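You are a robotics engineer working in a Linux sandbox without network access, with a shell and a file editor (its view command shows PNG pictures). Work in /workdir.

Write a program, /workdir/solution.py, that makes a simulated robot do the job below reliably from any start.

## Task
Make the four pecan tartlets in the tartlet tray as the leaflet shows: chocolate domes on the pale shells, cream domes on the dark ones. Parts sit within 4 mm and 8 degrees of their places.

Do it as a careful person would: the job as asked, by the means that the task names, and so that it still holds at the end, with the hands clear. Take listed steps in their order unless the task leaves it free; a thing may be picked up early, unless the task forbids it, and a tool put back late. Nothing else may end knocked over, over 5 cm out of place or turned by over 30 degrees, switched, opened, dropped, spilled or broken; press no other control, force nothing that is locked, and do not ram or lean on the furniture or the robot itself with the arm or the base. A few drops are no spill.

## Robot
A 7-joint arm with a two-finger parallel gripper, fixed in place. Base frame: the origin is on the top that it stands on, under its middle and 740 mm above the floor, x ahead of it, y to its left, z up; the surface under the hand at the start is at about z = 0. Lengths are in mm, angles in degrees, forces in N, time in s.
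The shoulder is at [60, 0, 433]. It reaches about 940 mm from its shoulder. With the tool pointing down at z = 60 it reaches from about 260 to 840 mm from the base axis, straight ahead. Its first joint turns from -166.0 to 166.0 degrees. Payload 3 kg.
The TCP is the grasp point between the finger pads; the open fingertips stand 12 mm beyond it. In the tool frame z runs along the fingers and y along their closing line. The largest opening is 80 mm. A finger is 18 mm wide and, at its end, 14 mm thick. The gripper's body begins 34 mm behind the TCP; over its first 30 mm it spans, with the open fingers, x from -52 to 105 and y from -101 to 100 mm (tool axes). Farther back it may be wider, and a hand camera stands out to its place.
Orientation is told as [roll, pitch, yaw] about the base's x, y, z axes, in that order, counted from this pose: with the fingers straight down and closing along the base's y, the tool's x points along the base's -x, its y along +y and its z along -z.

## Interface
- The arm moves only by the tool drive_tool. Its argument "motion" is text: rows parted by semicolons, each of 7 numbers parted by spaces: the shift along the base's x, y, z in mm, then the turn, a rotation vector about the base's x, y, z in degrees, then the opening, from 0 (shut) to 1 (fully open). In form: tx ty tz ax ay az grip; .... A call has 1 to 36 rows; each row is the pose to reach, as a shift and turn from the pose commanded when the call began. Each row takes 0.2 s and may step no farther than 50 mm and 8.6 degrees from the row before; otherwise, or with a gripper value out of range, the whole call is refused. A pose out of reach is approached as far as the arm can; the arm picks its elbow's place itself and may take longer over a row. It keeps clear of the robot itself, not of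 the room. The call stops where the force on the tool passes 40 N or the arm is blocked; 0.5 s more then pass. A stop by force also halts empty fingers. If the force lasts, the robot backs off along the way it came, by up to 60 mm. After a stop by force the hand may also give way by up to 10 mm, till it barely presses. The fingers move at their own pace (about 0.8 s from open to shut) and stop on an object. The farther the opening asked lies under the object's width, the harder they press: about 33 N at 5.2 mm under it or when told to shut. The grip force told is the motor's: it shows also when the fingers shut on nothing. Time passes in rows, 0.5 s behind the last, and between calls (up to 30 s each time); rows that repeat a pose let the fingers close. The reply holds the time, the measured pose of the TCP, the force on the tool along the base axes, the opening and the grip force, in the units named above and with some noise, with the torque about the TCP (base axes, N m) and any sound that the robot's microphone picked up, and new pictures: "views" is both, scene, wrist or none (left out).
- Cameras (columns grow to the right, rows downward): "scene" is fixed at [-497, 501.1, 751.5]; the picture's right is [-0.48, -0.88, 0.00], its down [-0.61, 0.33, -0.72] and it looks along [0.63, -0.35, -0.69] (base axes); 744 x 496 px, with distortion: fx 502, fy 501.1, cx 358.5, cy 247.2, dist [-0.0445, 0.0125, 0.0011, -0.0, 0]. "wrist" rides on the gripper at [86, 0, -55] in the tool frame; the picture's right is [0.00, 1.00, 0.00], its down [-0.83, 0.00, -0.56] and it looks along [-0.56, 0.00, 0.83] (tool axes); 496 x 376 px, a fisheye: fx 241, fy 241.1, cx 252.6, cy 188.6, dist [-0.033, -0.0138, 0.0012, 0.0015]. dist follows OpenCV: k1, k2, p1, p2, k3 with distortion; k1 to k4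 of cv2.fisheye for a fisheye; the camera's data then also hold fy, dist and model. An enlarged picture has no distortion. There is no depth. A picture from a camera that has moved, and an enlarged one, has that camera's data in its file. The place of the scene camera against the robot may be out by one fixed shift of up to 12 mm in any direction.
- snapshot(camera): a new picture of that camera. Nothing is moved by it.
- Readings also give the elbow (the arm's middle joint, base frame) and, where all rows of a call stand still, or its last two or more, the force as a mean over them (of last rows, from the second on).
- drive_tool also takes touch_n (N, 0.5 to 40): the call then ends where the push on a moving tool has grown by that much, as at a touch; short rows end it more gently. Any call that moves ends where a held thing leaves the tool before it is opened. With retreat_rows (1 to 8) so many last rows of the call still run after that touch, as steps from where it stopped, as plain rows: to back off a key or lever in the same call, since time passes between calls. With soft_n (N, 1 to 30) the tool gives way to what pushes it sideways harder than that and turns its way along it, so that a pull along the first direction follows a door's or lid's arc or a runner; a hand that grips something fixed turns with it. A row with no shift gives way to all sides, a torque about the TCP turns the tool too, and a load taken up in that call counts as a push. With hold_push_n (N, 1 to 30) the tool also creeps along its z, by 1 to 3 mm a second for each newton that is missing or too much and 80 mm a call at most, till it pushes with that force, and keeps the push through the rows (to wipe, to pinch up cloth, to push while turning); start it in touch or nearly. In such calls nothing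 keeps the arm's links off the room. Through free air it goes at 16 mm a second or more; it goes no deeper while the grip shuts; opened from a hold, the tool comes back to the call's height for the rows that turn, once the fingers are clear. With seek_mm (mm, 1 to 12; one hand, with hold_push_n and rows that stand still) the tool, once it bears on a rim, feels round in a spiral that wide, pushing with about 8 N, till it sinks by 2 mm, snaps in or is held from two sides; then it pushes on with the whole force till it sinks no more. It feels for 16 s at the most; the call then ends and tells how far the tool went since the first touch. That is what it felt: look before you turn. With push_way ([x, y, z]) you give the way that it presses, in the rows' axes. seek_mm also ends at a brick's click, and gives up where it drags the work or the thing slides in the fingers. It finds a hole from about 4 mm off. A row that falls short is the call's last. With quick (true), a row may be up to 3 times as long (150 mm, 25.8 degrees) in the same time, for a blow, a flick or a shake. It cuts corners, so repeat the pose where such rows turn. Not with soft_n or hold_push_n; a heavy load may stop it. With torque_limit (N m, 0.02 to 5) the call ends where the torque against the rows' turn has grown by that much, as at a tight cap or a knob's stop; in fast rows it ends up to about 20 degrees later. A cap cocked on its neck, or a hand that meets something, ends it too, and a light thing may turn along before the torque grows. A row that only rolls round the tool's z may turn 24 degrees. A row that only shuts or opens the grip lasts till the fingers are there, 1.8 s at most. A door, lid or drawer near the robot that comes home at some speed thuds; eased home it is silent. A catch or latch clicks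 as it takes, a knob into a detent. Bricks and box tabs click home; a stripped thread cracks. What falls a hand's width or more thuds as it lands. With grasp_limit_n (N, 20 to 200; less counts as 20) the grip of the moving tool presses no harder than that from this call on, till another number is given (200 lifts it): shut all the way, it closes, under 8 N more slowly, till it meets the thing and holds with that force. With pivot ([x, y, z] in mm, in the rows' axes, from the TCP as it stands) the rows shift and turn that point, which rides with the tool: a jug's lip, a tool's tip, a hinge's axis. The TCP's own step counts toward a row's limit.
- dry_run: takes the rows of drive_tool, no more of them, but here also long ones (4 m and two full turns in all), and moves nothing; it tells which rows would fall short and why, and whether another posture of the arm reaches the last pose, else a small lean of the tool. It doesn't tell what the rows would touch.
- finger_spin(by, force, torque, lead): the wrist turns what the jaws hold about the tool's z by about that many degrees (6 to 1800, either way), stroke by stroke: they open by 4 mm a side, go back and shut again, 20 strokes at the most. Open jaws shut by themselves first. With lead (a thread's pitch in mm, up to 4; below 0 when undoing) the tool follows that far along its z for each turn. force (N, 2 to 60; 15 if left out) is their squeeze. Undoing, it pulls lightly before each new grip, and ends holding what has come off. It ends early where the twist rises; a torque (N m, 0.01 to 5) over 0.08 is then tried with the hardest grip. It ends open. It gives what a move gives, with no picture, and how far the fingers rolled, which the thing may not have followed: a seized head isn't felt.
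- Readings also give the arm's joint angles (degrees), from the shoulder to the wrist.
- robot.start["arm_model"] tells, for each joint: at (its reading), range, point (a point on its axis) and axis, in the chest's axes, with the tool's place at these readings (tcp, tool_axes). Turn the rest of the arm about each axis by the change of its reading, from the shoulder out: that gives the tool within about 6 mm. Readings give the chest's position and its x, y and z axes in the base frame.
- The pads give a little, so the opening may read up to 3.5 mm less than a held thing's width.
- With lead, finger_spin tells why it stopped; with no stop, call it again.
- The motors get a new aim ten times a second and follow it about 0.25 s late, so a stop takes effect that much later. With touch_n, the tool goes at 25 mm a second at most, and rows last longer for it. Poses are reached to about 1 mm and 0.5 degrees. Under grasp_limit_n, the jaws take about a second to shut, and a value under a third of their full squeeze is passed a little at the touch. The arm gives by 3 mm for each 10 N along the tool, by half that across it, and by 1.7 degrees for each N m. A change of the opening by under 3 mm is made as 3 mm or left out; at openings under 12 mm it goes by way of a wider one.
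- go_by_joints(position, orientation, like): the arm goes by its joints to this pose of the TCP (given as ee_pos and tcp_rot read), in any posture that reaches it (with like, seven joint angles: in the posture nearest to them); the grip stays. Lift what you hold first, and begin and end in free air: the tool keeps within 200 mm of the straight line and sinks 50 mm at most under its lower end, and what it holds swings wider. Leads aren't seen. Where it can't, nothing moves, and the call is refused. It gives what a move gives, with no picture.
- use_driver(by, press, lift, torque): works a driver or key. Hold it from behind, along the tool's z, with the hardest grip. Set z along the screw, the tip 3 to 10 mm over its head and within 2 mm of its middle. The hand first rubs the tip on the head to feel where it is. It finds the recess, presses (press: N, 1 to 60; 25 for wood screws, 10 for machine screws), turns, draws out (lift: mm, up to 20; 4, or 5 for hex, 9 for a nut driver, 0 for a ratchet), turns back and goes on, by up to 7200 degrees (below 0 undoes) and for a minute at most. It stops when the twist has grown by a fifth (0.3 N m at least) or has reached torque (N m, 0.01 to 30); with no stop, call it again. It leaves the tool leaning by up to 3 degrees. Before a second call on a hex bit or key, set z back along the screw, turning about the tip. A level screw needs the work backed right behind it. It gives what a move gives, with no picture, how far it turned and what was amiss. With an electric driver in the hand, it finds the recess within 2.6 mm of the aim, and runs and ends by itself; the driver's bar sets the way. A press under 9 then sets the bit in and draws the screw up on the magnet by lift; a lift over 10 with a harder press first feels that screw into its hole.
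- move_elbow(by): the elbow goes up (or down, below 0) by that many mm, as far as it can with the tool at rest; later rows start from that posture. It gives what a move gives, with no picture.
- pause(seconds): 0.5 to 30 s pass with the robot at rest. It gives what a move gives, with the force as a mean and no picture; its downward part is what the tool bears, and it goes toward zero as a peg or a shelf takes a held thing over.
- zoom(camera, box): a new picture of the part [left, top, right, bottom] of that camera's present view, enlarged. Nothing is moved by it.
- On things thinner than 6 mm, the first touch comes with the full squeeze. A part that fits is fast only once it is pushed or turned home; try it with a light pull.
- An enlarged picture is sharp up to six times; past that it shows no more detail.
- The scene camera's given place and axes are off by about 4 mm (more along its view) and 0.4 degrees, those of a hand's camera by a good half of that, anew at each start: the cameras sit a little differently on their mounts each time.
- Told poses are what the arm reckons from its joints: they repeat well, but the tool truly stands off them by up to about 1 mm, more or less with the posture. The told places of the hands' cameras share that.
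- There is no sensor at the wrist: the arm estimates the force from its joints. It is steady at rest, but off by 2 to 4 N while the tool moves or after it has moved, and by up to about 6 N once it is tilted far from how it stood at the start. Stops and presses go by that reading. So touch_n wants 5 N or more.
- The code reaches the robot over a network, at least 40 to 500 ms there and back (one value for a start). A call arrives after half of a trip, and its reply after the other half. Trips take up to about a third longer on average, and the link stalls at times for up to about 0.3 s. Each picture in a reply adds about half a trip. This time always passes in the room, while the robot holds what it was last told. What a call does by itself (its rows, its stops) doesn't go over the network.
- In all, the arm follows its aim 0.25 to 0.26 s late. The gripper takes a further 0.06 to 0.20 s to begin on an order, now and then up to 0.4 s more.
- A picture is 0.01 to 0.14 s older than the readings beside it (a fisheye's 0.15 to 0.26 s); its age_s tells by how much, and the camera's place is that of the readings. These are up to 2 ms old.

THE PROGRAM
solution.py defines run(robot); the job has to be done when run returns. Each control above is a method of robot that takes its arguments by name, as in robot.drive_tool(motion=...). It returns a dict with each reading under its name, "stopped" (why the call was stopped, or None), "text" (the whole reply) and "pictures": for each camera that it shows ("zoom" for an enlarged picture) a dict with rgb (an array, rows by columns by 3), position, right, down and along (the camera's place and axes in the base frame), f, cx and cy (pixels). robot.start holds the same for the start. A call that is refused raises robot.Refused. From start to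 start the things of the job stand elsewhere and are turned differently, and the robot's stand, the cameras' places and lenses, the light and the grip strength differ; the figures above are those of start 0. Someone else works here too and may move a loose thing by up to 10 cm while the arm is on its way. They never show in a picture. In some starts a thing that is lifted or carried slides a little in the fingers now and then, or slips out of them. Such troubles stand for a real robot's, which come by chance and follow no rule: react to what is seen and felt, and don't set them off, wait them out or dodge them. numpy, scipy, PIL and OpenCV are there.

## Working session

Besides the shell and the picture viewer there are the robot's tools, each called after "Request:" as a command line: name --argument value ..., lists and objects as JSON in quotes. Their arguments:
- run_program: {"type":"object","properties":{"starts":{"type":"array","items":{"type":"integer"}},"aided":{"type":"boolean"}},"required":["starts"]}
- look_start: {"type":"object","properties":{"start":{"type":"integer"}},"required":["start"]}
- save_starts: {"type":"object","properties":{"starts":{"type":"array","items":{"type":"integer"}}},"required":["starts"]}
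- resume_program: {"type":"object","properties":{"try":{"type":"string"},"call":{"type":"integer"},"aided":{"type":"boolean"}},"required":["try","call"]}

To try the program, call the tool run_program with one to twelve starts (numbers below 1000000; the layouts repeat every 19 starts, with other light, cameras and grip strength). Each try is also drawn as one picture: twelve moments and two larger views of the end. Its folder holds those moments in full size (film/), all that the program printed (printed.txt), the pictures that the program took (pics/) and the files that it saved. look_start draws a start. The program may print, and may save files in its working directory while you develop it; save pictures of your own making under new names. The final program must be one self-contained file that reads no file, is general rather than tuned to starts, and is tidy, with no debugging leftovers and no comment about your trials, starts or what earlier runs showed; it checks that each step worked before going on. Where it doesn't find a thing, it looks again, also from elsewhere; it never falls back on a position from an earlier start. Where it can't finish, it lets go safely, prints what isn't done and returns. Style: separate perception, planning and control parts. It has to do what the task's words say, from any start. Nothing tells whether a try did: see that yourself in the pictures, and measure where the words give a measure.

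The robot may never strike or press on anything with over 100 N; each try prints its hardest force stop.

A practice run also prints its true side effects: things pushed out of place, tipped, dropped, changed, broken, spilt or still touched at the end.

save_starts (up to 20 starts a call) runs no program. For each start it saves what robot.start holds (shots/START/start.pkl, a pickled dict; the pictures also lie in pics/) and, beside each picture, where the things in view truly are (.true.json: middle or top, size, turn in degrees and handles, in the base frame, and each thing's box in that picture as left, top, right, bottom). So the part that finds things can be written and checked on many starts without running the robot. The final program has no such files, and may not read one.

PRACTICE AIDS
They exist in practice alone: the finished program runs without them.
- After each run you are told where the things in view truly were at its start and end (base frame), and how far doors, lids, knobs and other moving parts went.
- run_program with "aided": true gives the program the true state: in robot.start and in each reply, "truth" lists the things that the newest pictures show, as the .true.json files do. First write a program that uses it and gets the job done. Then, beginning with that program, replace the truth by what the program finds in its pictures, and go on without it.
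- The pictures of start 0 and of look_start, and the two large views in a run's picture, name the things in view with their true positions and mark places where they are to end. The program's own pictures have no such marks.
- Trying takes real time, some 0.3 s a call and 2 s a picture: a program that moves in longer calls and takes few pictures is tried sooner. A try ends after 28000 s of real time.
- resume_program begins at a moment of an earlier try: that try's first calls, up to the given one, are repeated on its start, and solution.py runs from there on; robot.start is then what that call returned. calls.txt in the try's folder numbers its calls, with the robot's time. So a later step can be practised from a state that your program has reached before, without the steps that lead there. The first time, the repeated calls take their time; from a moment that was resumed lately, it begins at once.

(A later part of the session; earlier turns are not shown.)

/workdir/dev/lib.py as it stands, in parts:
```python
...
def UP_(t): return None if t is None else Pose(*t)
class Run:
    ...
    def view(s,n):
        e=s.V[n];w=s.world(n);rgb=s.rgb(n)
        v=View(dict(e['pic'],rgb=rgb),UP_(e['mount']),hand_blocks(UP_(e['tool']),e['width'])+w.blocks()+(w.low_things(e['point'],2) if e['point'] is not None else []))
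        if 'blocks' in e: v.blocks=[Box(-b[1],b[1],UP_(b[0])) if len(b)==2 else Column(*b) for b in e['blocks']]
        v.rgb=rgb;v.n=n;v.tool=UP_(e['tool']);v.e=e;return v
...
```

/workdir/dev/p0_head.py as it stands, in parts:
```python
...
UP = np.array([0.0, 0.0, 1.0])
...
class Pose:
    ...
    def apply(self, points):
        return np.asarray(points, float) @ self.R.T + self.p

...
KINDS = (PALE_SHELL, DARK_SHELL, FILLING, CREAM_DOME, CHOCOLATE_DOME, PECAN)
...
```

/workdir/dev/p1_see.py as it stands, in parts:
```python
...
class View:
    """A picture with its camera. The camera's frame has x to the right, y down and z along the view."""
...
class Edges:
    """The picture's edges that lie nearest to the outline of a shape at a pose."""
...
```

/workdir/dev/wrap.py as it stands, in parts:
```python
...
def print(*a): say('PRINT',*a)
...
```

```bash
cd /workdir; sed -n 330,653p dev/p3_job.py; cat dev/wrap.py; cat dev/x_chaos.py
```

```text
        if self.world.on_tray(part.middle):
            stack = self.world.stack_at(part.middle)
            shape = shape_against(part.kind, stack[-1].kind.colour if stack else TRAY_COLOUR)
        fit = fit_part(views, shape, part.pose, shift, tilt)
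        if part.kind is PECAN and fit.latest > 0.5:
            face_down = lies_face_down(views, fit.pose)
            part.face_down = part.face_down if face_down is None else face_down
        return fit

    def confirm(self, part):
        """Look at a loose part and what lies round it before going for it, and give the close view."""
        self.mover.look_at(part.middle, 170, turned_from=part.setbacks)
        self.note_parts([self.eyes.wide()], part.middle, 180)
        view = self.eyes.of_part(part)
        try:
            self.locate(part, [view], 0.5 if part in self.world.loose else 0.85)
        except Trouble:
            self.world.disbelieve(part)
            raise
        self.world.loose = [other for other in self.world.loose if other.pose.distance(part.pose) > 15] + [part]
        return view

    def locate(self, part, views, support=0.5):
        """Bring a loose part's pose up to date with close views of it."""
        tilt = 1 if self.world.on_rail(part.middle) else 3 if self.world.stack_at(part.middle) else 10
        fit = self.fit(part, views, shift=6, tilt=tilt)
        if fit.latest < support:
            raise Trouble(f"a {part.kind.name} is not where it was seen")
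        part.pose = fit.pose
        if fit.pose.tilt < 4:
            levels = [] if self.world.on_tray(part.middle) else [0, BOARD_TOP, RAIL_TOP]
            z = next((level for level in levels if abs(level - fit.pose.p[2]) < 3), fit.pose.p[2])
            part.pose = upright([*fit.pose.p[:2], z], fit.pose.yaw)

    def inspect(self, well, part):
        """Look down on a part that should be the next layer of a well, and count it if it sits there.

        What seems amiss is looked at from a second side as well.
        """
        views = []
        for _ in range(2):
            self.mover.look_at(part.middle, 190, apart_from=[self.eyes.tool(view) for view in views])
            self.check_tray()
            views.append(self.eyes.of_part(part))
            views[-1].play /= 5
            fit = self.fit(part, views, shift=3, tilt=6)
            fault = self.world.fault(well, replace(part, pose=fit.pose))
            found = max(fit.latest, fit.support) > 0.6
            if found and not fault:
                self.world.count_in(well, part)
                return
        if not found:
            self.world.loose.remove(part)
            raise Trouble(f"a {part.kind.name} is not on its seat")
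        part.pose = fit.pose
        raise Trouble(f"a {part.kind.name} {fault}")


class Handler:
    """Takes parts and sets them down."""

    TIPPING_LEAN = -80

    def __init__(self, mover, scout):
        self.mover, self.scout = mover, scout
        self.arm, self.eyes, self.world, self.planner = mover.arm, scout.eyes, scout.world, mover.planner

    def grasps(self, part, targets):
        """Ways to take a part, for the first of the targets that any hold allows."""
        obstacles = self.world.obstacles(work_at=part.middle)
        for target in targets:
            grasps = self.planner.grasps(self.arm.joints, part, obstacles, target, self.world.obstacles(work_at=target.p))
            if grasps:
                return grasps
        raise OutOfReach(f"found no way to take a {part.kind.name}")

    def pick(self, part, targets):
        """Take a part in a hold with which it can be set down on one of the targets."""
        name = part.kind.name
        views = [self.scout.confirm(part)]
        for _ in range(3):
            planned, grasps = copy.copy(part), self.grasps(part, targets)
            grasp = grasps[self.mover.travel_to_one([grasp.joints for grasp in grasps])]
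            views.append(self.eyes.of_part(part))
            self.scout.locate(part, views)
            if planned.pose.distance(part.pose) < 5 and planned.pose.angle(part.pose) < 6:
                break
        else:
            raise Trouble(f"the views of a {name} do not agree")
        self.arm.opening = grasp.width + FINGER_PLAY
        goal, over = planned.pose @ grasp.hold, (part.kind.shape.height - part.kind.tip_height + 7) * UP
        if self.arm.slide(goal.shifted(part.middle - planned.middle + over)) > 3:
            raise Trouble(f"could not come at a {name}")
        self.scout.locate(part, views + [self.eyes.of_part(part)])
        if self.arm.slide(goal.shifted(part.middle - planned.middle), speed=10, feeling=True) > 2.5:
            raise Trouble(f"the fingers met something at a {name}")
        if self.arm.stopped:
            self.arm.slide(self.arm.pose.shifted(0.8 * UP))
        if not self.arm.grip(grasp.width):
            self.arm.let_go()
            raise Trouble(f"the fingers missed a {name}")
        pose = self.arm.pose.inverse() @ part.pose
        self.mover.load = Load(part, pose.shifted([0, -pose.apply(part.kind.hold_height * UP)[1], 0]), grasp.width)
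        self.world.loose.remove(part)
        if part.pose.tilt < 1 and part.pose.p[2] <= BOARD_TOP:
            self.world.vacated.append(part.pose)
        self.mover.rise()
        self.watch_load()

    def watch_load(self):
        """See that the part is still in the fingers, and how it sits there now."""
        load, kind = self.mover.load, self.mover.load.part.kind
        view = self.eyes.of_part(Part(kind, self.arm.pose @ load.pose))
        tool = self.eyes.tool(view)
        guess = tool @ load.pose
        if load.markings is not None and np.corrcoef(load.markings, markings(view, kind.shape, guess))[0, 1] > 0.6:
            return
        fit = fit_load(view, kind.shape, guess, tool)
        felt = np.array_equal(self.arm.last_felt, self.arm.pose.p)
        if fit.support > (0.5 if felt else 0.7) and (felt or fit.pose.distance(guess) < 4):
            load.pose = tool.inverse() @ fit.pose
            load.markings = markings(view, kind.shape, fit.pose) if kind.shape.marks else None
        elif not felt:
            self.unload(self.world.fallen(Pose(self.arm.last_felt, guess.R)))
            raise Trouble(f"a {kind.name} slipped out of the fingers")

    def unload(self, pose):
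        part, self.mover.load = self.mover.load.part, None
        part.pose = pose
        self.world.loose.append(part)

    def release_pose(self, target):
        """The tool's pose, near the present one, that has the load over the target."""
        kind, hold = self.mover.load.part.kind, self.mover.load.hold
        yaw = (target.inverse() @ self.arm.pose @ hold.inverse()).yaw
        return target @ upright(release_height(kind, hold) * UP, yaw if kind.shape.round else 180 * round(yaw / 180)) @ hold

    def seatings(self, target):
        """Ways to set the load on a target; if none has it level, those that leave it tilted."""
        load = self.mover.load
        for slack in (180,) if load.part.face_down else (6, 30):
            load.slack = slack
            seatings = self.planner.seatings(self.arm.joints, target, load.part.kind, load.hold, load.width,
                                             self.world.obstacles(work_at=target.p))
            if seatings:
                break
        return seatings

    def carry(self, target):
        """Bring the load over a target. Tells whether its hold allows that."""
        for _ in range(3):
            seatings = self.seatings(target)
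            if not seatings:
                return False
            try:
                self.mover.travel_to_one([seating.joints for seating in seatings])
            except OutOfReach:
                return False
            planned = self.release_pose(target)
            self.watch_load()
            if planned.distance(self.release_pose(target)) < 6 and planned.angle(self.release_pose(target)) < 7:
                break
        return True

    def set_down(self, target, leeway=4.0):
        """Lower the load on the target below it and let go."""
        goal = self.release_pose(target)
        self.arm.slide(Pose([*goal.p[:2], max(self.arm.pose.p[2], goal.p[2])], goal.R), speed=40)
        if self.arm.slide(goal, speed=12, feeling=True) > leeway:
            self.mover.rise()
            raise Trouble(f"a {self.mover.load.part.kind.name} met something over its place")
        pose = self.arm.pose @ self.mover.load.pose
        self.arm.let_go()
        self.unload(upright([*pose.p[:2], target.p[2]], pose.yaw))
        self.mover.withdraw()

    def set_aside(self):
        """Put the load down on a spare place; one that is face down is turned past its edge, so that it topples."""
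        load = self.mover.load
        places, upright_in_hand = self.world.spare_places(load.part.kind), load.up
        if load.part.face_down:
            load.up = tool_axes(0, self.TIPPING_LEAN).T @ UP
            if self.set_down_on_one([place.shifted(height * UP) for height in (14, 22, 30, 38) for place in places]):
                load.part.pose, load.part.face_down = self.world.fallen(load.part.pose), False
                self.scout.search(load.part.kind, load.part.middle)
                return
            load.up = upright_in_hand
        if not self.set_down_on_one(places):
            raise Trouble(f"found no place for a {load.part.kind.name}")

    def set_down_on_one(self, places):
        place = next((place for place in places if self.carry(place)), None)
        if place:
            self.set_down(place, leeway=10)
        return place is not None

    def draw_tray_back(self):
        """Slide a tray that someone has pushed out of reach a little way towards where it stood."""
        way, self.world.tray_home = self.world.tray_home - self.world.tray.p, None
        middle = self.world.tray.apply([*np.mean(WELLS, axis=0), TRAY_TOP])
        presses = self.planner.presses(self.arm.joints, middle, self.world.obstacles())
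        goal = Pose(middle) @ presses[self.mover.travel_to_one([press.joints for press in presses])].hold
        self.arm.set_fingers(0)
        self.arm.slide(goal, speed=15, feeling=True)
        if not self.arm.stopped:
            self.arm.wipe(unit(way) * min(np.linalg.norm(way), 42))
        self.arm.slide(self.arm.pose.shifted(55 * UP), speed=40)
        self.arm.set_fingers(FULLY_OPEN)
        self.scout.find_tray_again()


class Job:
    """Works through the leaflet, and goes over a step again where it did not work out."""

    TRIES_PER_LAYER = 12

    def __init__(self, robot):
        self.arm, self.world = Arm(robot), World()
        self.eyes = Eyes(robot, self.arm, self.world)
        self.mover = Mover(self.arm, self.world, Kinematics(robot.start))
        self.scout = Scout(self.mover, self.eyes, self.world)
        self.handler = Handler(self.mover, self.scout)
        self.tries = dict.fromkeys(itertools.product(WELLS, range(len(DARK_TARTLET))), 0)

    def next_well(self):
        wells = [well for well in self.world.open_wells() if self.tries[well, self.world.layers[well]] < self.TRIES_PER_LAYER]
        return wells[0] if wells else None

    def bring(self, well, part):
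        """Bring a part onto the next seat of a well, by way of a spare place if one hold cannot do that."""
        layer = self.world.layers[well]
        if not self.mover.load:
            self.make_reachable(well, part.kind)
            self.handler.pick(part, [self.world.seat(well, layer), *self.world.spare_places(part.kind)])
        if part.face_down or not self.handler.carry(self.world.seat(well, layer)):
            self.handler.set_aside()
            return False
        self.scout.check_tray()
        self.handler.set_down(self.world.seat(well, layer))
        return True

    def make_reachable(self, well, kind):
        seat = self.world.seat(well, self.world.layers[well])
        if not self.mover.planner.can_seat(self.arm.joints, seat, kind, self.world.obstacles(work_at=seat.p)):
            if self.world.tray_home is not None and np.linalg.norm(self.world.tray_home - self.world.tray.p) > 15:
                self.handler.draw_tray_back()
            raise OutOfReach(f"the seat of a {kind.name} is out of reach")

    def add_layer(self, well, part):
        """A part that sits in its well a little amiss and cannot be taken again is left as it is."""
        in_well = not self.mover.load and self.world.well_at(part.middle) == well
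        try:
            if in_well and not self.world.fault(well, part) or self.bring(well, part):
                self.scout.inspect(well, part)
        except OutOfReach:
            if not in_well or part.face_down or part.pose.distance(self.world.seat(well, self.world.layers[well])) > 8:
                raise
            print(f"not put right: a {part.kind.name} {self.world.fault(well, part)}")
            self.world.count_in(well, part)

    def recover(self, part):
        """Get clear after a step has failed, and find the part again."""
        part.setbacks.append(self.arm.pose)
        if self.mover.load:
            self.handler.watch_load()
            return
        self.mover.withdraw()
        if part not in self.world.loose or not self.world.stack_at(part.middle):
            self.scout.search(part.kind, part.middle)

    def attempt(self, step, *arguments):
        try:
            step(*arguments)
        except (Trouble, self.arm.robot.Refused) as trouble:
            print(trouble)
            return False
        return True

    def build(self):
        while well := self.next_well():
            kind, load = self.world.next_kind(well), self.mover.load
            self.tries[well, self.world.layers[well]] += 1
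            part = load.part if load else self.world.choose(well)
            if part is None:
                self.attempt(self.scout.search, kind, self.world.tray.p)
            elif part.kind is not kind:
                self.attempt(self.handler.set_aside)
            elif not self.attempt(self.add_layer, well, part) and not self.attempt(self.recover, part):
                self.attempt(self.recover, part)

    def audit(self):
        """Look once more at the top of each tartlet; what is amiss counts as loose again."""
        for well in WELLS:
            if self.world.layers[well]:
                part = self.world.stack(well)[-1]
                self.world.layers[well] -= 1
                self.world.loose.append(part)
                self.attempt(self.scout.inspect, well, part)

    def leave(self):
        """Let go of everything and take the hand clear."""
        if self.mover.load and not self.attempt(self.handler.set_aside) and self.mover.load:
            self.arm.slide(self.arm.pose.shifted(-CARRY_LEVEL * UP), speed=15, feeling=True)
            self.mover.load = None
        self.mover.withdraw()
        if self.world.tray:
            self.mover.look_at(self.world.tray.p, 380)

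    def work(self):
        if self.attempt(self.scout.first_survey):
            any(self.attempt(self.scout.calibrate) for _ in range(3))
            for _ in range(3):
                self.build()
                self.audit()
                if not self.next_well():
                    break
        self.attempt(self.leave)
        for well, count in self.world.layers.items():
            if count < len(RECIPE[well]):
                print(f"not done at the well {well}:", ", ".join(kind.name for kind in RECIPE[well][count:]))


def run(robot):
    Job(robot).work()


# ---- dev logging ----
import pickle, time, traceback
_NAMES={'plain tartlet shell':PALE_SHELL,'cocoa tartlet shell':DARK_SHELL,'pecan filling disc':FILLING,'bourbon cream dome':CREAM_DOME,'chocolate dome':CHOCOLATE_DOME,'pecan half':PECAN}
LOG=[];LINES=[];STATE={}
np.set_printoptions(precision=1,suppress=True,linewidth=200)
def say(*a): LINES.append('[%d] '%STATE['r'].n+' '.join(str(x) for x in a))
def _P(p): return None if p is None else (p.p.copy(),p.R.copy())
def _B(B): return [(_P(b.pose),b.half) if isinstance(b,Box) else (b.centre,b.radius,b.top) for b in B]
class _R:
    def __init__(s,r): s.r=r;s.start=r.start;s.Refused=r.Refused;s.n=0;s.truth=None;s.clock=0
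    def __getattr__(s,k):
        f=getattr(s.r,k)
        def g(**kw):
            s.n+=1
            try: r=f(**kw)
            except s.r.Refused as e:
                say('REFUSED',k,str(e)[:30],np.round(kw.get('position',0)),np.round(kw.get('like',0)));LOG.append(dict(t='refused',n=s.n,kw=kw,joints=STATE['job'].arm.joints));raise
            if r.get('truth'): s.truth=r['truth']
            s.clock=r.get('clock',s.clock)
            if r.get('stopped'): say('STOP',k,r['stopped'][:75],r.get('ee_pos'),r.get('wrist_force'),r.get('grip_force'))
            extra=[l for l in r['text'].split('\n') if any(w in l for w in('sound','out of reach','heard','thud','crack'))]
            if extra: say('TEXT',' | '.join(extra)[:260])
            if k=='go_by_joints' and np.abs(np.subtract(r['joint angles'],kw['like']))[[1,3,4,5,6]].max()>14: say('LIKE',np.round(kw['like']),r['joint angles'])
            LOG.append(dict(t='call',n=s.n,k=k,kw=kw,r={a:b for a,b in r.items() if a not in('pictures','truth')}))
            return r
        return g
_view0=Eyes._view
def _view(self,picture,things):
    v=_view0(self,picture,things);point=None;r=STATE['r'];v.n=r.n;v.truth=r.truth;J=STATE['job'];L=J.mover.load
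    LOG.append(dict(t='view',n=r.n,pic={k:x for k,x in picture.items() if k!='rgb'},mount=_P(self.mount),tool=_P(self.tool(v)),width=self.arm.width,point=point,blocks=_B(v.blocks),truth=r.truth,joints=self.arm.joints,table=J.scout.table,
        tray=_P(J.world.tray),leaflet=_P(J.world.leaflet),layers=dict(J.world.layers),loose=[(p.kind.name,_P(p.pose)) for p in J.world.loose],load=L and (L.part.kind.name,_P(L.pose)),
        stack=[f.name for f in traceback.extract_stack()[-6:-1]]))
    return v
Eyes._view=_view
_fit0=fit_part
_fl0=fit_load
def fit_load(view,shape,guess,tool): return _note(_fl0(view,shape,guess,tool),'watch_load',[view],shape,guess,(),{})
def fit_part(views,shape,guess,*a,**kw):
    f=_fit0(views,shape,guess,*a,**kw);st=[x.name for x in traceback.extract_stack()]
    return f if st[-2]=='fit_load' else _note(f,st[-3] if st[-2]=='fit' else st[-2],views,shape,guess,a,kw)
def _note(f,who,views,shape,guess,a,kw):
    kind=[k for k in KINDS if k.shape.points is shape.points][0]
    mid=f.pose.apply(shape.height/2*UP);T=[t for t in views[-1].truth or [] if _NAMES.get(t['name']) is kind]
    t=min(T,key=lambda t:np.linalg.norm(t['centre']-mid),default=None)
    if t and np.linalg.norm(t['centre']-mid)>25: t=None
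    W=STATE['job'].world;x=()
    if who=='inspect':
        w=W.well_at(mid) or (0,0);x=('off',W.tray.local(mid)-[*w,kind.seat+shape.height/2],'yaw %.1f'%((f.pose.yaw-W.tray.yaw+90)%180-90) if not shape.round else '',kind.name,w)
    say(who,len(views),'sup %.2f/%.2f'%(f.support,f.latest),'at',f.pose.p,'tilt %.1f'%f.pose.tilt,'d %.1f/%.1f'%(guess.distance(f.pose),guess.angle(f.pose)),*(('err',mid-t['centre'],'T',t.get('tilt'),'dyaw %.1f'%((f.pose.yaw-t['yaw']+90)%180-90) if not shape.round else '') if t else ()),*x,'F%.1f'%STATE['job'].arm.squeeze if who=='watch_load' else '')
    LOG.append(dict(t='fit',who=who,views=[v.n for v in views],guess=_P(guess),pose=_P(f.pose),support=f.support,latest=f.latest,truth=t,kind=[kind.name],edge=shape.edge,args=(a,kw)))
    return f
_fp0=fit_pose
def fit_pose(views,shape,guess,*a,**kw):
    f=_fp0(views,shape,guess,*a,**kw)
    if shape is TRAY and traceback.extract_stack()[-2].name=='check_tray': say('tray sup %.2f share %.2f'%(f.support,f.share),f.pose.p,'%.1f'%f.pose.yaw)
    return f
def _after(cls,name,fn):
    f0=getattr(cls,name)
    def f(self,*a,**kw):
        r=f0(self,*a,**kw);fn(self,r,*a);return r
    f.__name__=name;setattr(cls,name,f)
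def _g(s,r,w):
    o=[];
    for e in LOG[::-1]:
        if e['t']!='call' or e['k']!='drive_tool' or e['kw']['motion'].count(';')!=1: break
        ask=float(e['kw']['motion'].split()[-1])*80
        if ask<w+1: o.append('%.1f>%.1f/%.1f'%(ask,e['r']['gripper_width'],e['r']['grip_force']))
    say('GRIP',r,*o[::-1])
_after(Arm,'grip',_g)
_after(Planner,'grasps',lambda s,r,q,part,*a: say('== grasps',part.kind.name,np.round(part.pose.p),len(r),*((np.int32(r[0].joints),'lean %.0f'%angle_between(r[0].hold.R[:,2],-UP),'w',r[0].width,'cost %.1f'%r[0].cost) if r else ())))
_after(Planner,'seatings',lambda s,r,q,seat,*a: traceback.extract_stack()[-4].name=='carry' and say('seatings',seat.p,len(r),*((np.int32(r[0].joints),'cost %.1f'%r[0].cost) if r else ())))
_after(Planner,'route',lambda s,r,a,b,*x: r is None and say('NO ROUTE',np.round(a),np.round(b)))
_after(Scout,'calibrate',lambda s,r: say('MOUNT',np.round(Pose().step_to(s.eyes.mount),2).tolist()))
_after(Scout,'first_survey',lambda s,r: say('SURVEY tray',s.world.tray.p,'%.1f'%s.world.tray.yaw,'mount',s.eyes.mount.p,'loose',len(s.world.loose)))
_print=print
def print(*a): say('PRINT',*a)
def _verdict():
    TT=[e['truth'] for e in LOG if e['t']=='view' and e['truth']][::-1]
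    if not TT: return ''
    t=next(t for T in TT for t in T if t['name']=='tartlet tray');F=upright([*t['centre'][:2],0],t['yaw']);o=[]
    for L in range(4):
        x=[]
        for w in WELLS:
            k=RECIPE[w][L];c=F.apply([*w,k.seat+k.shape.height/2])
            t=next((t for T in TT for t in T if _NAMES.get(t['name']) is k and np.linalg.norm(t['centre']-c)<20),None)
            x.append('-' if t is None else '%.1f'%np.linalg.norm(t['centre']-c)+('t%d'%t['tilt'] if (t.get('tilt') or 0)>1 else '')+('y%d'%abs((t['yaw']-F.yaw+90)%180-90) if k is PECAN else ''))
        o.append(' '.join(x))
    return 'TRUE '+' | '.join(o)
def run(robot):
    t0=time.time();r=STATE['r']=_R(robot);job=STATE['job']=Job(r)
    try: job.work()
    except Exception: _print(traceback.format_exc()[-900:])
    finally:
        open('log.txt','w').write('\n'.join(LINES)+'\n');pickle.dump(LOG,open('log.pkl','wb'))
        try: _print(_verdict())
        except Exception as e: _print('no verdict',repr(e)[:80])
        _print('calls',r.n,'real %.0f cpu %.0f'%(time.time()-t0,time.process_time()),'layers',list(job.world.layers.values()),'troubles',sum('PRINT' in l for l in LINES))

# practice only: let parts fall over the tray to exercise the recovery
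_carry0=Handler.carry;_CH={}
def _carry(self,target):
    ok=_carry0(self,target);W,A=self.world,self.arm
    rng=_CH.setdefault('rng',np.random.default_rng(int(abs(STATE['r'].start['ee_pos'][0])*10)))
    k=self.mover.load.part.kind;p={PECAN:.45,FILLING:.25}.get(k,.3)
    if ok and W.on_tray(target.p) and rng.random()<p and _CH.get(k.seat,0)<2:
        _CH[k.seat]=_CH.get(k.seat,0)+1;mode=rng.choice(['tray','stack','own']);way=turn('z',rng.uniform(0,360))[:,0]
        others=[W.seat(w,0).p for w in WELLS if W.well_at(target.p)!=w and reach(W.seat(w,0).p)>260]
        if mode=='stack' and others: shift=(others[rng.integers(len(others))]-target.p)*[1,1,0]+way*rng.uniform(0,12)
        elif mode=='own': shift=way*rng.uniform(6,22)
        else: shift=(W.tray.apply([0,11,0])-target.p)*[1,1,0]*rng.uniform(.5,1)+way*rng.uniform(0,15)
        if reach(target.p+shift)<min(reach(target.p),250): return ok
        if k is PECAN: A.slide(A.pose.shifted(4*UP))
        A.slide(A.pose.shifted(shift));o=A.opening;A.set_fingers(o+8);A.set_fingers(o);A.slide(A.pose.shifted(12*UP))
        say('PRINT CHAOS',mode,k.name,W.tray.local(target.p+shift)[:2])
        self.watch_load()
    return ok
_carry.__name__='carry';Handler.carry=_carry
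```

```bash
cd /workdir/dev; cat lib.py; cat ed.py; cat tr.sh; cat show.py; ls; tail -30 ../runs/032_start13/log.txt | cut -c1-200
```

```text
import sys,glob,os,pickle,json,time
_src=''.join(open(f).read() for f in sorted(glob.glob('/workdir/dev/p[0-3]_*.py')))
exec(compile(_src,'sol','exec'),globals())
NAMES={'plain tartlet shell':PALE_SHELL,'cocoa tartlet shell':DARK_SHELL,'pecan filling disc':FILLING,'bourbon cream dome':CREAM_DOME,'chocolate dome':CHOCOLATE_DOME,'pecan half':PECAN}
np.set_printoptions(precision=1,suppress=True,linewidth=200)
def toolpose(r): return Pose(r['ee_pos'],turn('xyz',r['tcp_rot'])@TOOL_DOWN)
def alltruth(replies):
    T=[]
    for r in replies:
        for t in r.get('truth',[]):
            if not any(a['name']==t['name'] and np.linalg.norm(np.subtract(a['centre'],t['centre']))<5 for a in T): T.append(t)
    return T
def UP_(t): return None if t is None else Pose(*t)
class Run:
    def __init__(s,d):
        s.d=sorted(glob.glob('/workdir/runs/'+d+'*'))[0] if not os.path.isdir(d) else d
        s.log=pickle.load(open(s.d+'/log.pkl','rb'));s.V={e['n']:e for e in s.log if e['t']=='view'};s.fits=[e for e in s.log if e['t']=='fit']
    def rgb(s,n): return cv2.imread(sorted([f for f in glob.glob(s.d+'/pics/*.png') if '/000_' not in f],key=lambda f:int(os.path.basename(f).split('_')[0]))[list(s.V).index(n)-len(s.V)])[...,::-1]
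    def world(s,n):
        e=s.V[n];w=World();w.tray=UP_(e['tray']);w.leaflet=UP_(e['leaflet']);w.layers=dict(zip(RECIPE,e['layers'].values()));K={k.name:k for k in KINDS}
        w.loose=[Part(K[k],UP_(p)) for k,p in e['loose']];return w
    def view(s,n):
        e=s.V[n];w=s.world(n);rgb=s.rgb(n)
        v=View(dict(e['pic'],rgb=rgb),UP_(e['mount']),hand_blocks(UP_(e['tool']),e['width'])+w.blocks()+(w.low_things(e['point'],2) if e['point'] is not None else []))
        if 'blocks' in e: v.blocks=[Box(-b[1],b[1],UP_(b[0])) if len(b)==2 else Column(*b) for b in e['blocks']]
        v.rgb=rgb;v.n=n;v.tool=UP_(e['tool']);v.e=e;return v
def overlay(v,shape,pose,span=1.5,size=330,label=''):
    k=size/v.rgb.shape[1];im=cv2.resize(v.rgb,None,fx=k,fy=k,interpolation=cv2.INTER_AREA if k<1 else cv2.INTER_CUBIC).copy()
    e=Edges(v,shape,pose,span)
    if e.count:
        ok=(np.abs(e.offsets(pose))<0.3+2*e.blur)&(e.strength>0.2)
        for p,f,o in zip(v.project(pose.apply(e.points)),e.found,ok):
            cv2.circle(im,tuple(np.int32((p+.5)*k*8)),7,(0,255,0) if o else (255,0,255),-1,cv2.LINE_AA,3)
    cv2.putText(im,'%d %s'%(v.n,label),(3,13),0,0.42,(255,0,0),1)
    out=np.zeros((size,size,3),np.uint8);out[:im.shape[0],:im.shape[1]]=im[:size,:size];return out
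def sheet(ims,cols=4,out='/tmp/a.png'):
    ims=list(ims);ims+=[0*ims[0]]*(-len(ims)%cols)
    cv2.imwrite(out,np.vstack([np.hstack(ims[i:i+cols]) for i in range(0,len(ims),cols)])[...,::-1])
import re
def sub(f,a,b,cnt=1):
    s=open('/workdir/dev/'+f).read()
    assert s.count(a)>=1,(f,a[:60])
    assert cnt!=1 or s.count(a)==1,(f,'many',a[:60])
    open('/workdir/dev/'+f,'w').write(s.replace(a,b))
def between(f,a,z,b):
    s=open('/workdir/dev/'+f).read();i=s.index(a);j=s.index(z,i+1)
    open('/workdir/dev/'+f,'w').write(s[:i]+b+s[j:])
P0,P1,P2,P3='p0_head.py','p1_see.py','p2_plan.py','p3_job.py'
#!/bin/bash
# troubles of runs, repeated lines folded
for d in /workdir/runs/$1*; do echo "## $(basename $d)"; grep -E "PRINT|STOP|NO ROUTE|LIKE|TEXT" $d/log.txt | grep -vE "drive_tool stopped in row [12]: the held thing left.* [1-9][0-9]*\.[0-9]$" | sed -E 's/the commanded pose is now.*(\[[^]]*\] \[[^]]*\] [0-9.]+)$/\1/' | cut -c1-${2:-140} | awk '{k=$0; sub(/^\[[0-9]+\] /,"",k); if(k==p){n++} else {if(n)printf " (+%d)",n; if(NR>1)printf "\n"; printf "%s",$0; n=0}; p=k} END{if(n)printf " (+%d)",n; printf "\n"}' | head -${3:-14}; done
"""show.py run n n n ... [run n ...]: overlays of the fits whose last view is n, or the plain view"""
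from lib import *
K={k.name:k for k in KINDS};ims=[];size=int(os.environ.get('S',320))
for a in sys.argv[1:]:
    if 'start' in a: R=Run(a);continue
    n=int(a);n=min(R.V,key=lambda m:abs(m-n));v=R.view(n);F=[f for f in R.fits if f['views'][-1]==n]
    if F:
        f=F[-1];p=UP_(f['pose']);ims.append(overlay(v,K[f['kind'][0]].shape.with_edge(f['edge']),p,size=size,label='%s %.2f t%.0f'%(f['who'],f['latest'],p.tilt)))
        if os.environ.get('T'): print(n,f['truth'])
    else: ims.append(overlay(v,PECAN.shape,Pose((0,0,5000)),size=size))
sheet(ims,min(len(ims),1600//size))
base.py
build.sh
cam.py
ed.py
kin0.py
kinpart.py
lib.py
mont.py
old
p0_head.py
p1_see.py
p2_plan.py
p3_job.py
plate.py
shapefit.py
sheet.py
show.py
t.py
t_blob.py
t_blob2.py
t_choc.py
t_fit.py
t_handeye.py
t_moved.py
t_pec.py
t_ph.py
t_plate.py
t_ref.py
t_ref2.py
t_ridge.py
t_same.py
t_seat.py
t_spot.py
t_survey.py
t_tray.py
tr.py
tr.sh
wrap.py
x_chaos.py
x_grip.py
x_grip2.py
x_grip3.py
x_grip4.py
x_len.py
x_ref.py
[883] == grasps chocolate dome [342. -49.  10.] 0
[883] == grasps chocolate dome [342. -49.  10.] 0
[883] PRINT found no way to take a chocolate dome
[893] locate 1 sup 1.00/1.00 at [337.9 -45.1   9.3] tilt 2.9 d 1.2/10.1 err [-5.4 -0.4 -5.7] T 0  
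[893] == grasps chocolate dome [338. -45.   9.] 0
[893] == grasps chocolate dome [338. -45.   9.] 0
[893] == grasps chocolate dome [338. -45.   9.] 0
[893] == grasps chocolate dome [338. -45.   9.] 0
[893] PRINT found no way to take a chocolate dome
[901] locate 1 sup 0.90/0.90 at [341.4 -44.8  11. ] tilt 2.3 d 1.7/2.3 err [-1.2  0.4 -4.1] T 0  
[901] == grasps chocolate dome [341. -45.  11.] 0
[901] == grasps chocolate dome [341. -45.  11.] 0
[901] == grasps chocolate dome [341. -45.  11.] 0
[901] == grasps chocolate dome [341. -45.  11.] 0
[901] PRINT found no way to take a chocolate dome
[908] locate 1 sup 1.00/1.00 at [343.2 -44.8  11.2] tilt 3.3 d 2.9/3.3 err [-0.1  0.7 -3.9] T 0  
[908] == grasps chocolate dome [343. -45.  11.] 0
[908] == grasps chocolate dome [343. -45.  11.] 0
[908] == grasps chocolate dome [343. -45.  11.] 0
[908] == grasps chocolate dome [343. -45.  11.] 0
[908] PRINT found no way to take a chocolate dome
[914] tray sup 1.00 share 0.36 [346.6 -20.1   0.3] -139.8
[915] inspect 1 sup 1.00/1.00 at [416.3 -33.7  44.5] tilt 2.6 d 0.8/2.6 err [0.1 1.4 0.5] T 0 dyaw 0.1 off [ 0.6 -0.9  0.5] yaw -0.1 pecan half (-45, 56) 
[918] tray sup 1.00 share 0.49 [346.8 -20.3   0.5] -139.8
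[919] inspect 1 sup 0.99/0.99 at [347.  -93.   12.7] tilt 0.7 d 2.1/0.7 err [0.9 0.9 1.2] T 0  off [ 1.9 -0.4  1.2]  filling disc (45, 56) 
[922] tray sup 1.00 share 0.52 [346.6 -20.1  -0.5] -139.9
[923] inspect 1 sup 1.00/1.00 at [358.9  35.7  45.3] tilt 2.0 d 1.6/2.0 off [-0.3 -0.9  1.3] yaw 0.2 pecan half (-45, -34) 
[926] tray sup 1.00 share 0.64 [346.5 -19.9  -0.2] -139.8
[927] inspect 1 sup 1.00/1.00 at [290.1 -22.2  44.3] tilt 1.1 d 0.9/1.2 err [0.2 0.9 0.3] T 0 dyaw -0.5 off [-0.5 -0.7  0.3] yaw -0.7 pecan half (45, -34) 
[929] PRINT not done at the well (45, 56): chocolate dome, pecan half
```

```bash
cd /workdir/dev; grep -E "PRINT|GRIP|STOP" ../runs/032_start13/log.txt | cut -c1-150 | sed -n 1,200p | grep -vE "GRIP True.*/[0-9]\.[0-9]$" | head -50; cat > t_share.py <<'E'
from lib import *
K={k.name:k for k in KINDS};rows=[]
for d in sorted(glob.glob('/workdir/runs/03[12]_*')+glob.glob('/workdir/runs/029_start1[0-3]')):
    R=Run(d)
    for f in R.fits:
        if f['who'] in('locate','search_stack') and len(f['views'])==1:
            e=R.V[f['views'][0]]
            v=View(dict(e['pic'],rgb=np.zeros((10,10,3),np.uint8)),UP_(e['mount']),[]);v.size=np.array([2*e['pic']['cx']*0+496,376])
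            v=R.view(f['views'][0]);k=K[f['kind'][0]];p=UP_(f['pose'])
            sh=Edges(v,k.shape,p,1.5).share;t=f['truth']
            err=np.linalg.norm((p.apply(k.shape.height/2*UP)-t['centre'])[:2]) if t else 99
            rows.append((d[-11:],f['views'][0],k.name,f['who'],f['latest'],sh,err,p.tilt,p.p[2]))
pickle.dump(rows,open('/tmp/share.pkl','wb'))
print(len(rows))
for r in rows:
    if r[4]<0.8 or r[5]<0.8 or r[6]>6: print('%s %d %s %s sup %.2f share %.2f err %.1f tilt %.0f z %.0f'%r)
E
time python t_share.py
```

```text
[56] STOP drive_tool stopped in row 2: the held thing left the tool; the commanded pose is now t [411.8, 165.0, 29.3] [0.3, -1.8, 2.3] 2.3
[146] PRINT a dark shell is not where it was seen
[259] STOP drive_tool stopped in row 2: the held thing left the tool; the commanded pose is now t [657.9, 238.5, 29.6] [-0.3, -0.6, 1.6] 1.6
[293] STOP drive_tool stopped in row 2: the held thing left the tool; the commanded pose is now t [718.1, 371.6, 21.6] [-0.3, -1.6, 1.0] 1.9
[306] PRINT CHAOS own filling disc [-40.2  74.2]
[307] PRINT a filling disc slipped out of the fingers
[403] PRINT CHAOS own chocolate dome [43.7 74.5]
[404] PRINT a chocolate dome slipped out of the fingers
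[424] STOP drive_tool stopped in row 2: the held thing left the tool; the commanded pose is now t [360.1, -103.4, 42.5] [1.5, -2.5, 0.1] 2.4
[487] STOP drive_tool stopped in row 2: the held thing left the tool; the commanded pose is now t [289.3, -275.9, 15.5] [-0.3, -2.4, 1.2] 1.8
[533] PRINT CHAOS stack pecan half [-37.   58.6]
[534] PRINT a pecan half slipped out of the fingers
[632] PRINT CHAOS own pecan half [28.1 55.1]
[633] PRINT a pecan half slipped out of the fingers
[642] PRINT found no way to take a pecan half
[658] GRIP True 31.6>39.9/35.7
[679] PRINT a pecan half is not on its seat
[686] PRINT found no way to take a pecan half
[693] PRINT found no way to take a pecan half
[701] PRINT found no way to take a pecan half
[709] PRINT found no way to take a pecan half
[713] PRINT found no way to take a pecan half
[717] PRINT found no way to take a pecan half
[721] PRINT a pecan half is not where it was seen
[728] PRINT found no way to take a pecan half
[735] PRINT found no way to take a pecan half
[743] PRINT found no way to take a pecan half
[751] PRINT found no way to take a pecan half
[798] PRINT a chocolate dome sits 5.4 mm and 1 degrees off its place
[833] PRINT CHAOS tray chocolate dome [11.6 20.6]
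[834] PRINT a chocolate dome slipped out of the fingers
[843] PRINT found no way to take a chocolate dome
[851] PRINT found no way to take a chocolate dome
[859] PRINT found no way to take a chocolate dome
[866] PRINT found no way to take a chocolate dome
[874] PRINT found no way to take a chocolate dome
[883] PRINT found no way to take a chocolate dome
[893] PRINT found no way to take a chocolate dome
[901] PRINT found no way to take a chocolate dome
[908] PRINT found no way to take a chocolate dome
[929] PRINT not done at the well (45, 56): chocolate dome, pecan half
283
029_start10 569 pecan half locate sup 0.99 share 1.00 err 99.0 tilt 0 z 15
029_start11 552 cream dome locate sup 0.15 share 1.00 err 99.0 tilt 1 z 4
029_start12 586 pecan half locate sup 1.00 share 1.00 err 99.0 tilt 0 z 15
029_start12 623 pecan half locate sup 0.90 share 1.00 err 99.0 tilt 3 z 47
031_start16 682 pecan half locate sup 1.00 share 1.00 err 99.0 tilt 0 z 15
031_start17 702 pecan half locate sup 0.97 share 1.00 err 99.0 tilt 1 z 45
/031_start7 595 pecan half locate sup 0.99 share 1.00 err 99.0 tilt 0 z 16
032_start10 378 chocolate dome locate sup 0.77 share 1.00 err 0.5 tilt 0 z 26
032_start10 640 pecan half locate sup 1.00 share 1.00 err 99.0 tilt 0 z 15
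032_start10 695 pecan half locate sup 1.00 share 1.00 err 99.0 tilt 2 z 17
032_start13 146 dark shell locate sup 0.00 share 1.00 err 99.0 tilt 0 z 3
032_start13 410 chocolate dome locate sup 0.53 share 1.00 err 1.2 tilt 0 z 31
032_start13 638 pecan half locate sup 0.52 share 1.00 err 99.0 tilt 18 z 43
032_start13 647 pecan half locate sup 0.66 share 0.51 err 99.0 tilt 0 z 33
032_start13 686 pecan half locate sup 0.79 share 0.95 err 0.7 tilt 2 z 18
032_start13 701 pecan half locate sup 0.80 share 0.99 err 1.1 tilt 1 z 19
032_start13 709 pecan half locate sup 0.97 share 0.28 err 99.0 tilt 5 z 18
032_start13 713 pecan half locate sup 0.81 share 0.33 err 99.0 tilt 5 z 18
032_start13 717 pecan half locate sup 0.86 share 0.15 err 99.0 tilt 5 z 12
032_start13 721 pecan half locate sup 0.00 share 0.12 err 99.0 tilt 5 z 12
032_start13 728 pecan half locate sup 0.79 share 0.97 err 0.6 tilt 2 z 18
032_start13 735 pecan half locate sup 0.79 share 0.97 err 0.9 tilt 1 z 19
032_start13 843 chocolate dome locate sup 1.00 share 0.70 err 0.6 tilt 2 z 12
032_start13 851 chocolate dome locate sup 0.91 share 0.59 err 1.2 tilt 3 z 11
032_start13 859 chocolate dome locate sup 0.81 share 0.70 err 6.4 tilt 5 z 11
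032_start13 874 chocolate dome locate sup 0.92 share 0.54 err 15.3 tilt 5 z 9
032_start13 883 chocolate dome locate sup 0.98 share 0.48 err 2.8 tilt 7 z 10
032_start13 893 chocolate dome locate sup 1.00 share 0.47 err 5.4 tilt 3 z 9
032_start13 901 chocolate dome locate sup 0.90 share 0.65 err 1.3 tilt 2 z 11
032_start13 908 chocolate dome locate sup 1.00 share 0.69 err 0.7 tilt 3 z 11
/032_start4 520 chocolate dome locate sup 0.60 share 1.00 err 1.5 tilt 0 z 28
/032_start4 760 pecan half locate sup 1.00 share 1.00 err 99.0 tilt 0 z 15
real	0m6.920s
user	0m6.264s
sys	0m0.720s
```

```bash
cd /workdir/dev; S=320 python show.py 032_start13 410 638 647 686 709 843 874 032_start4 520 032_start10 378 032_start13 893
```

```text
(no output)
```

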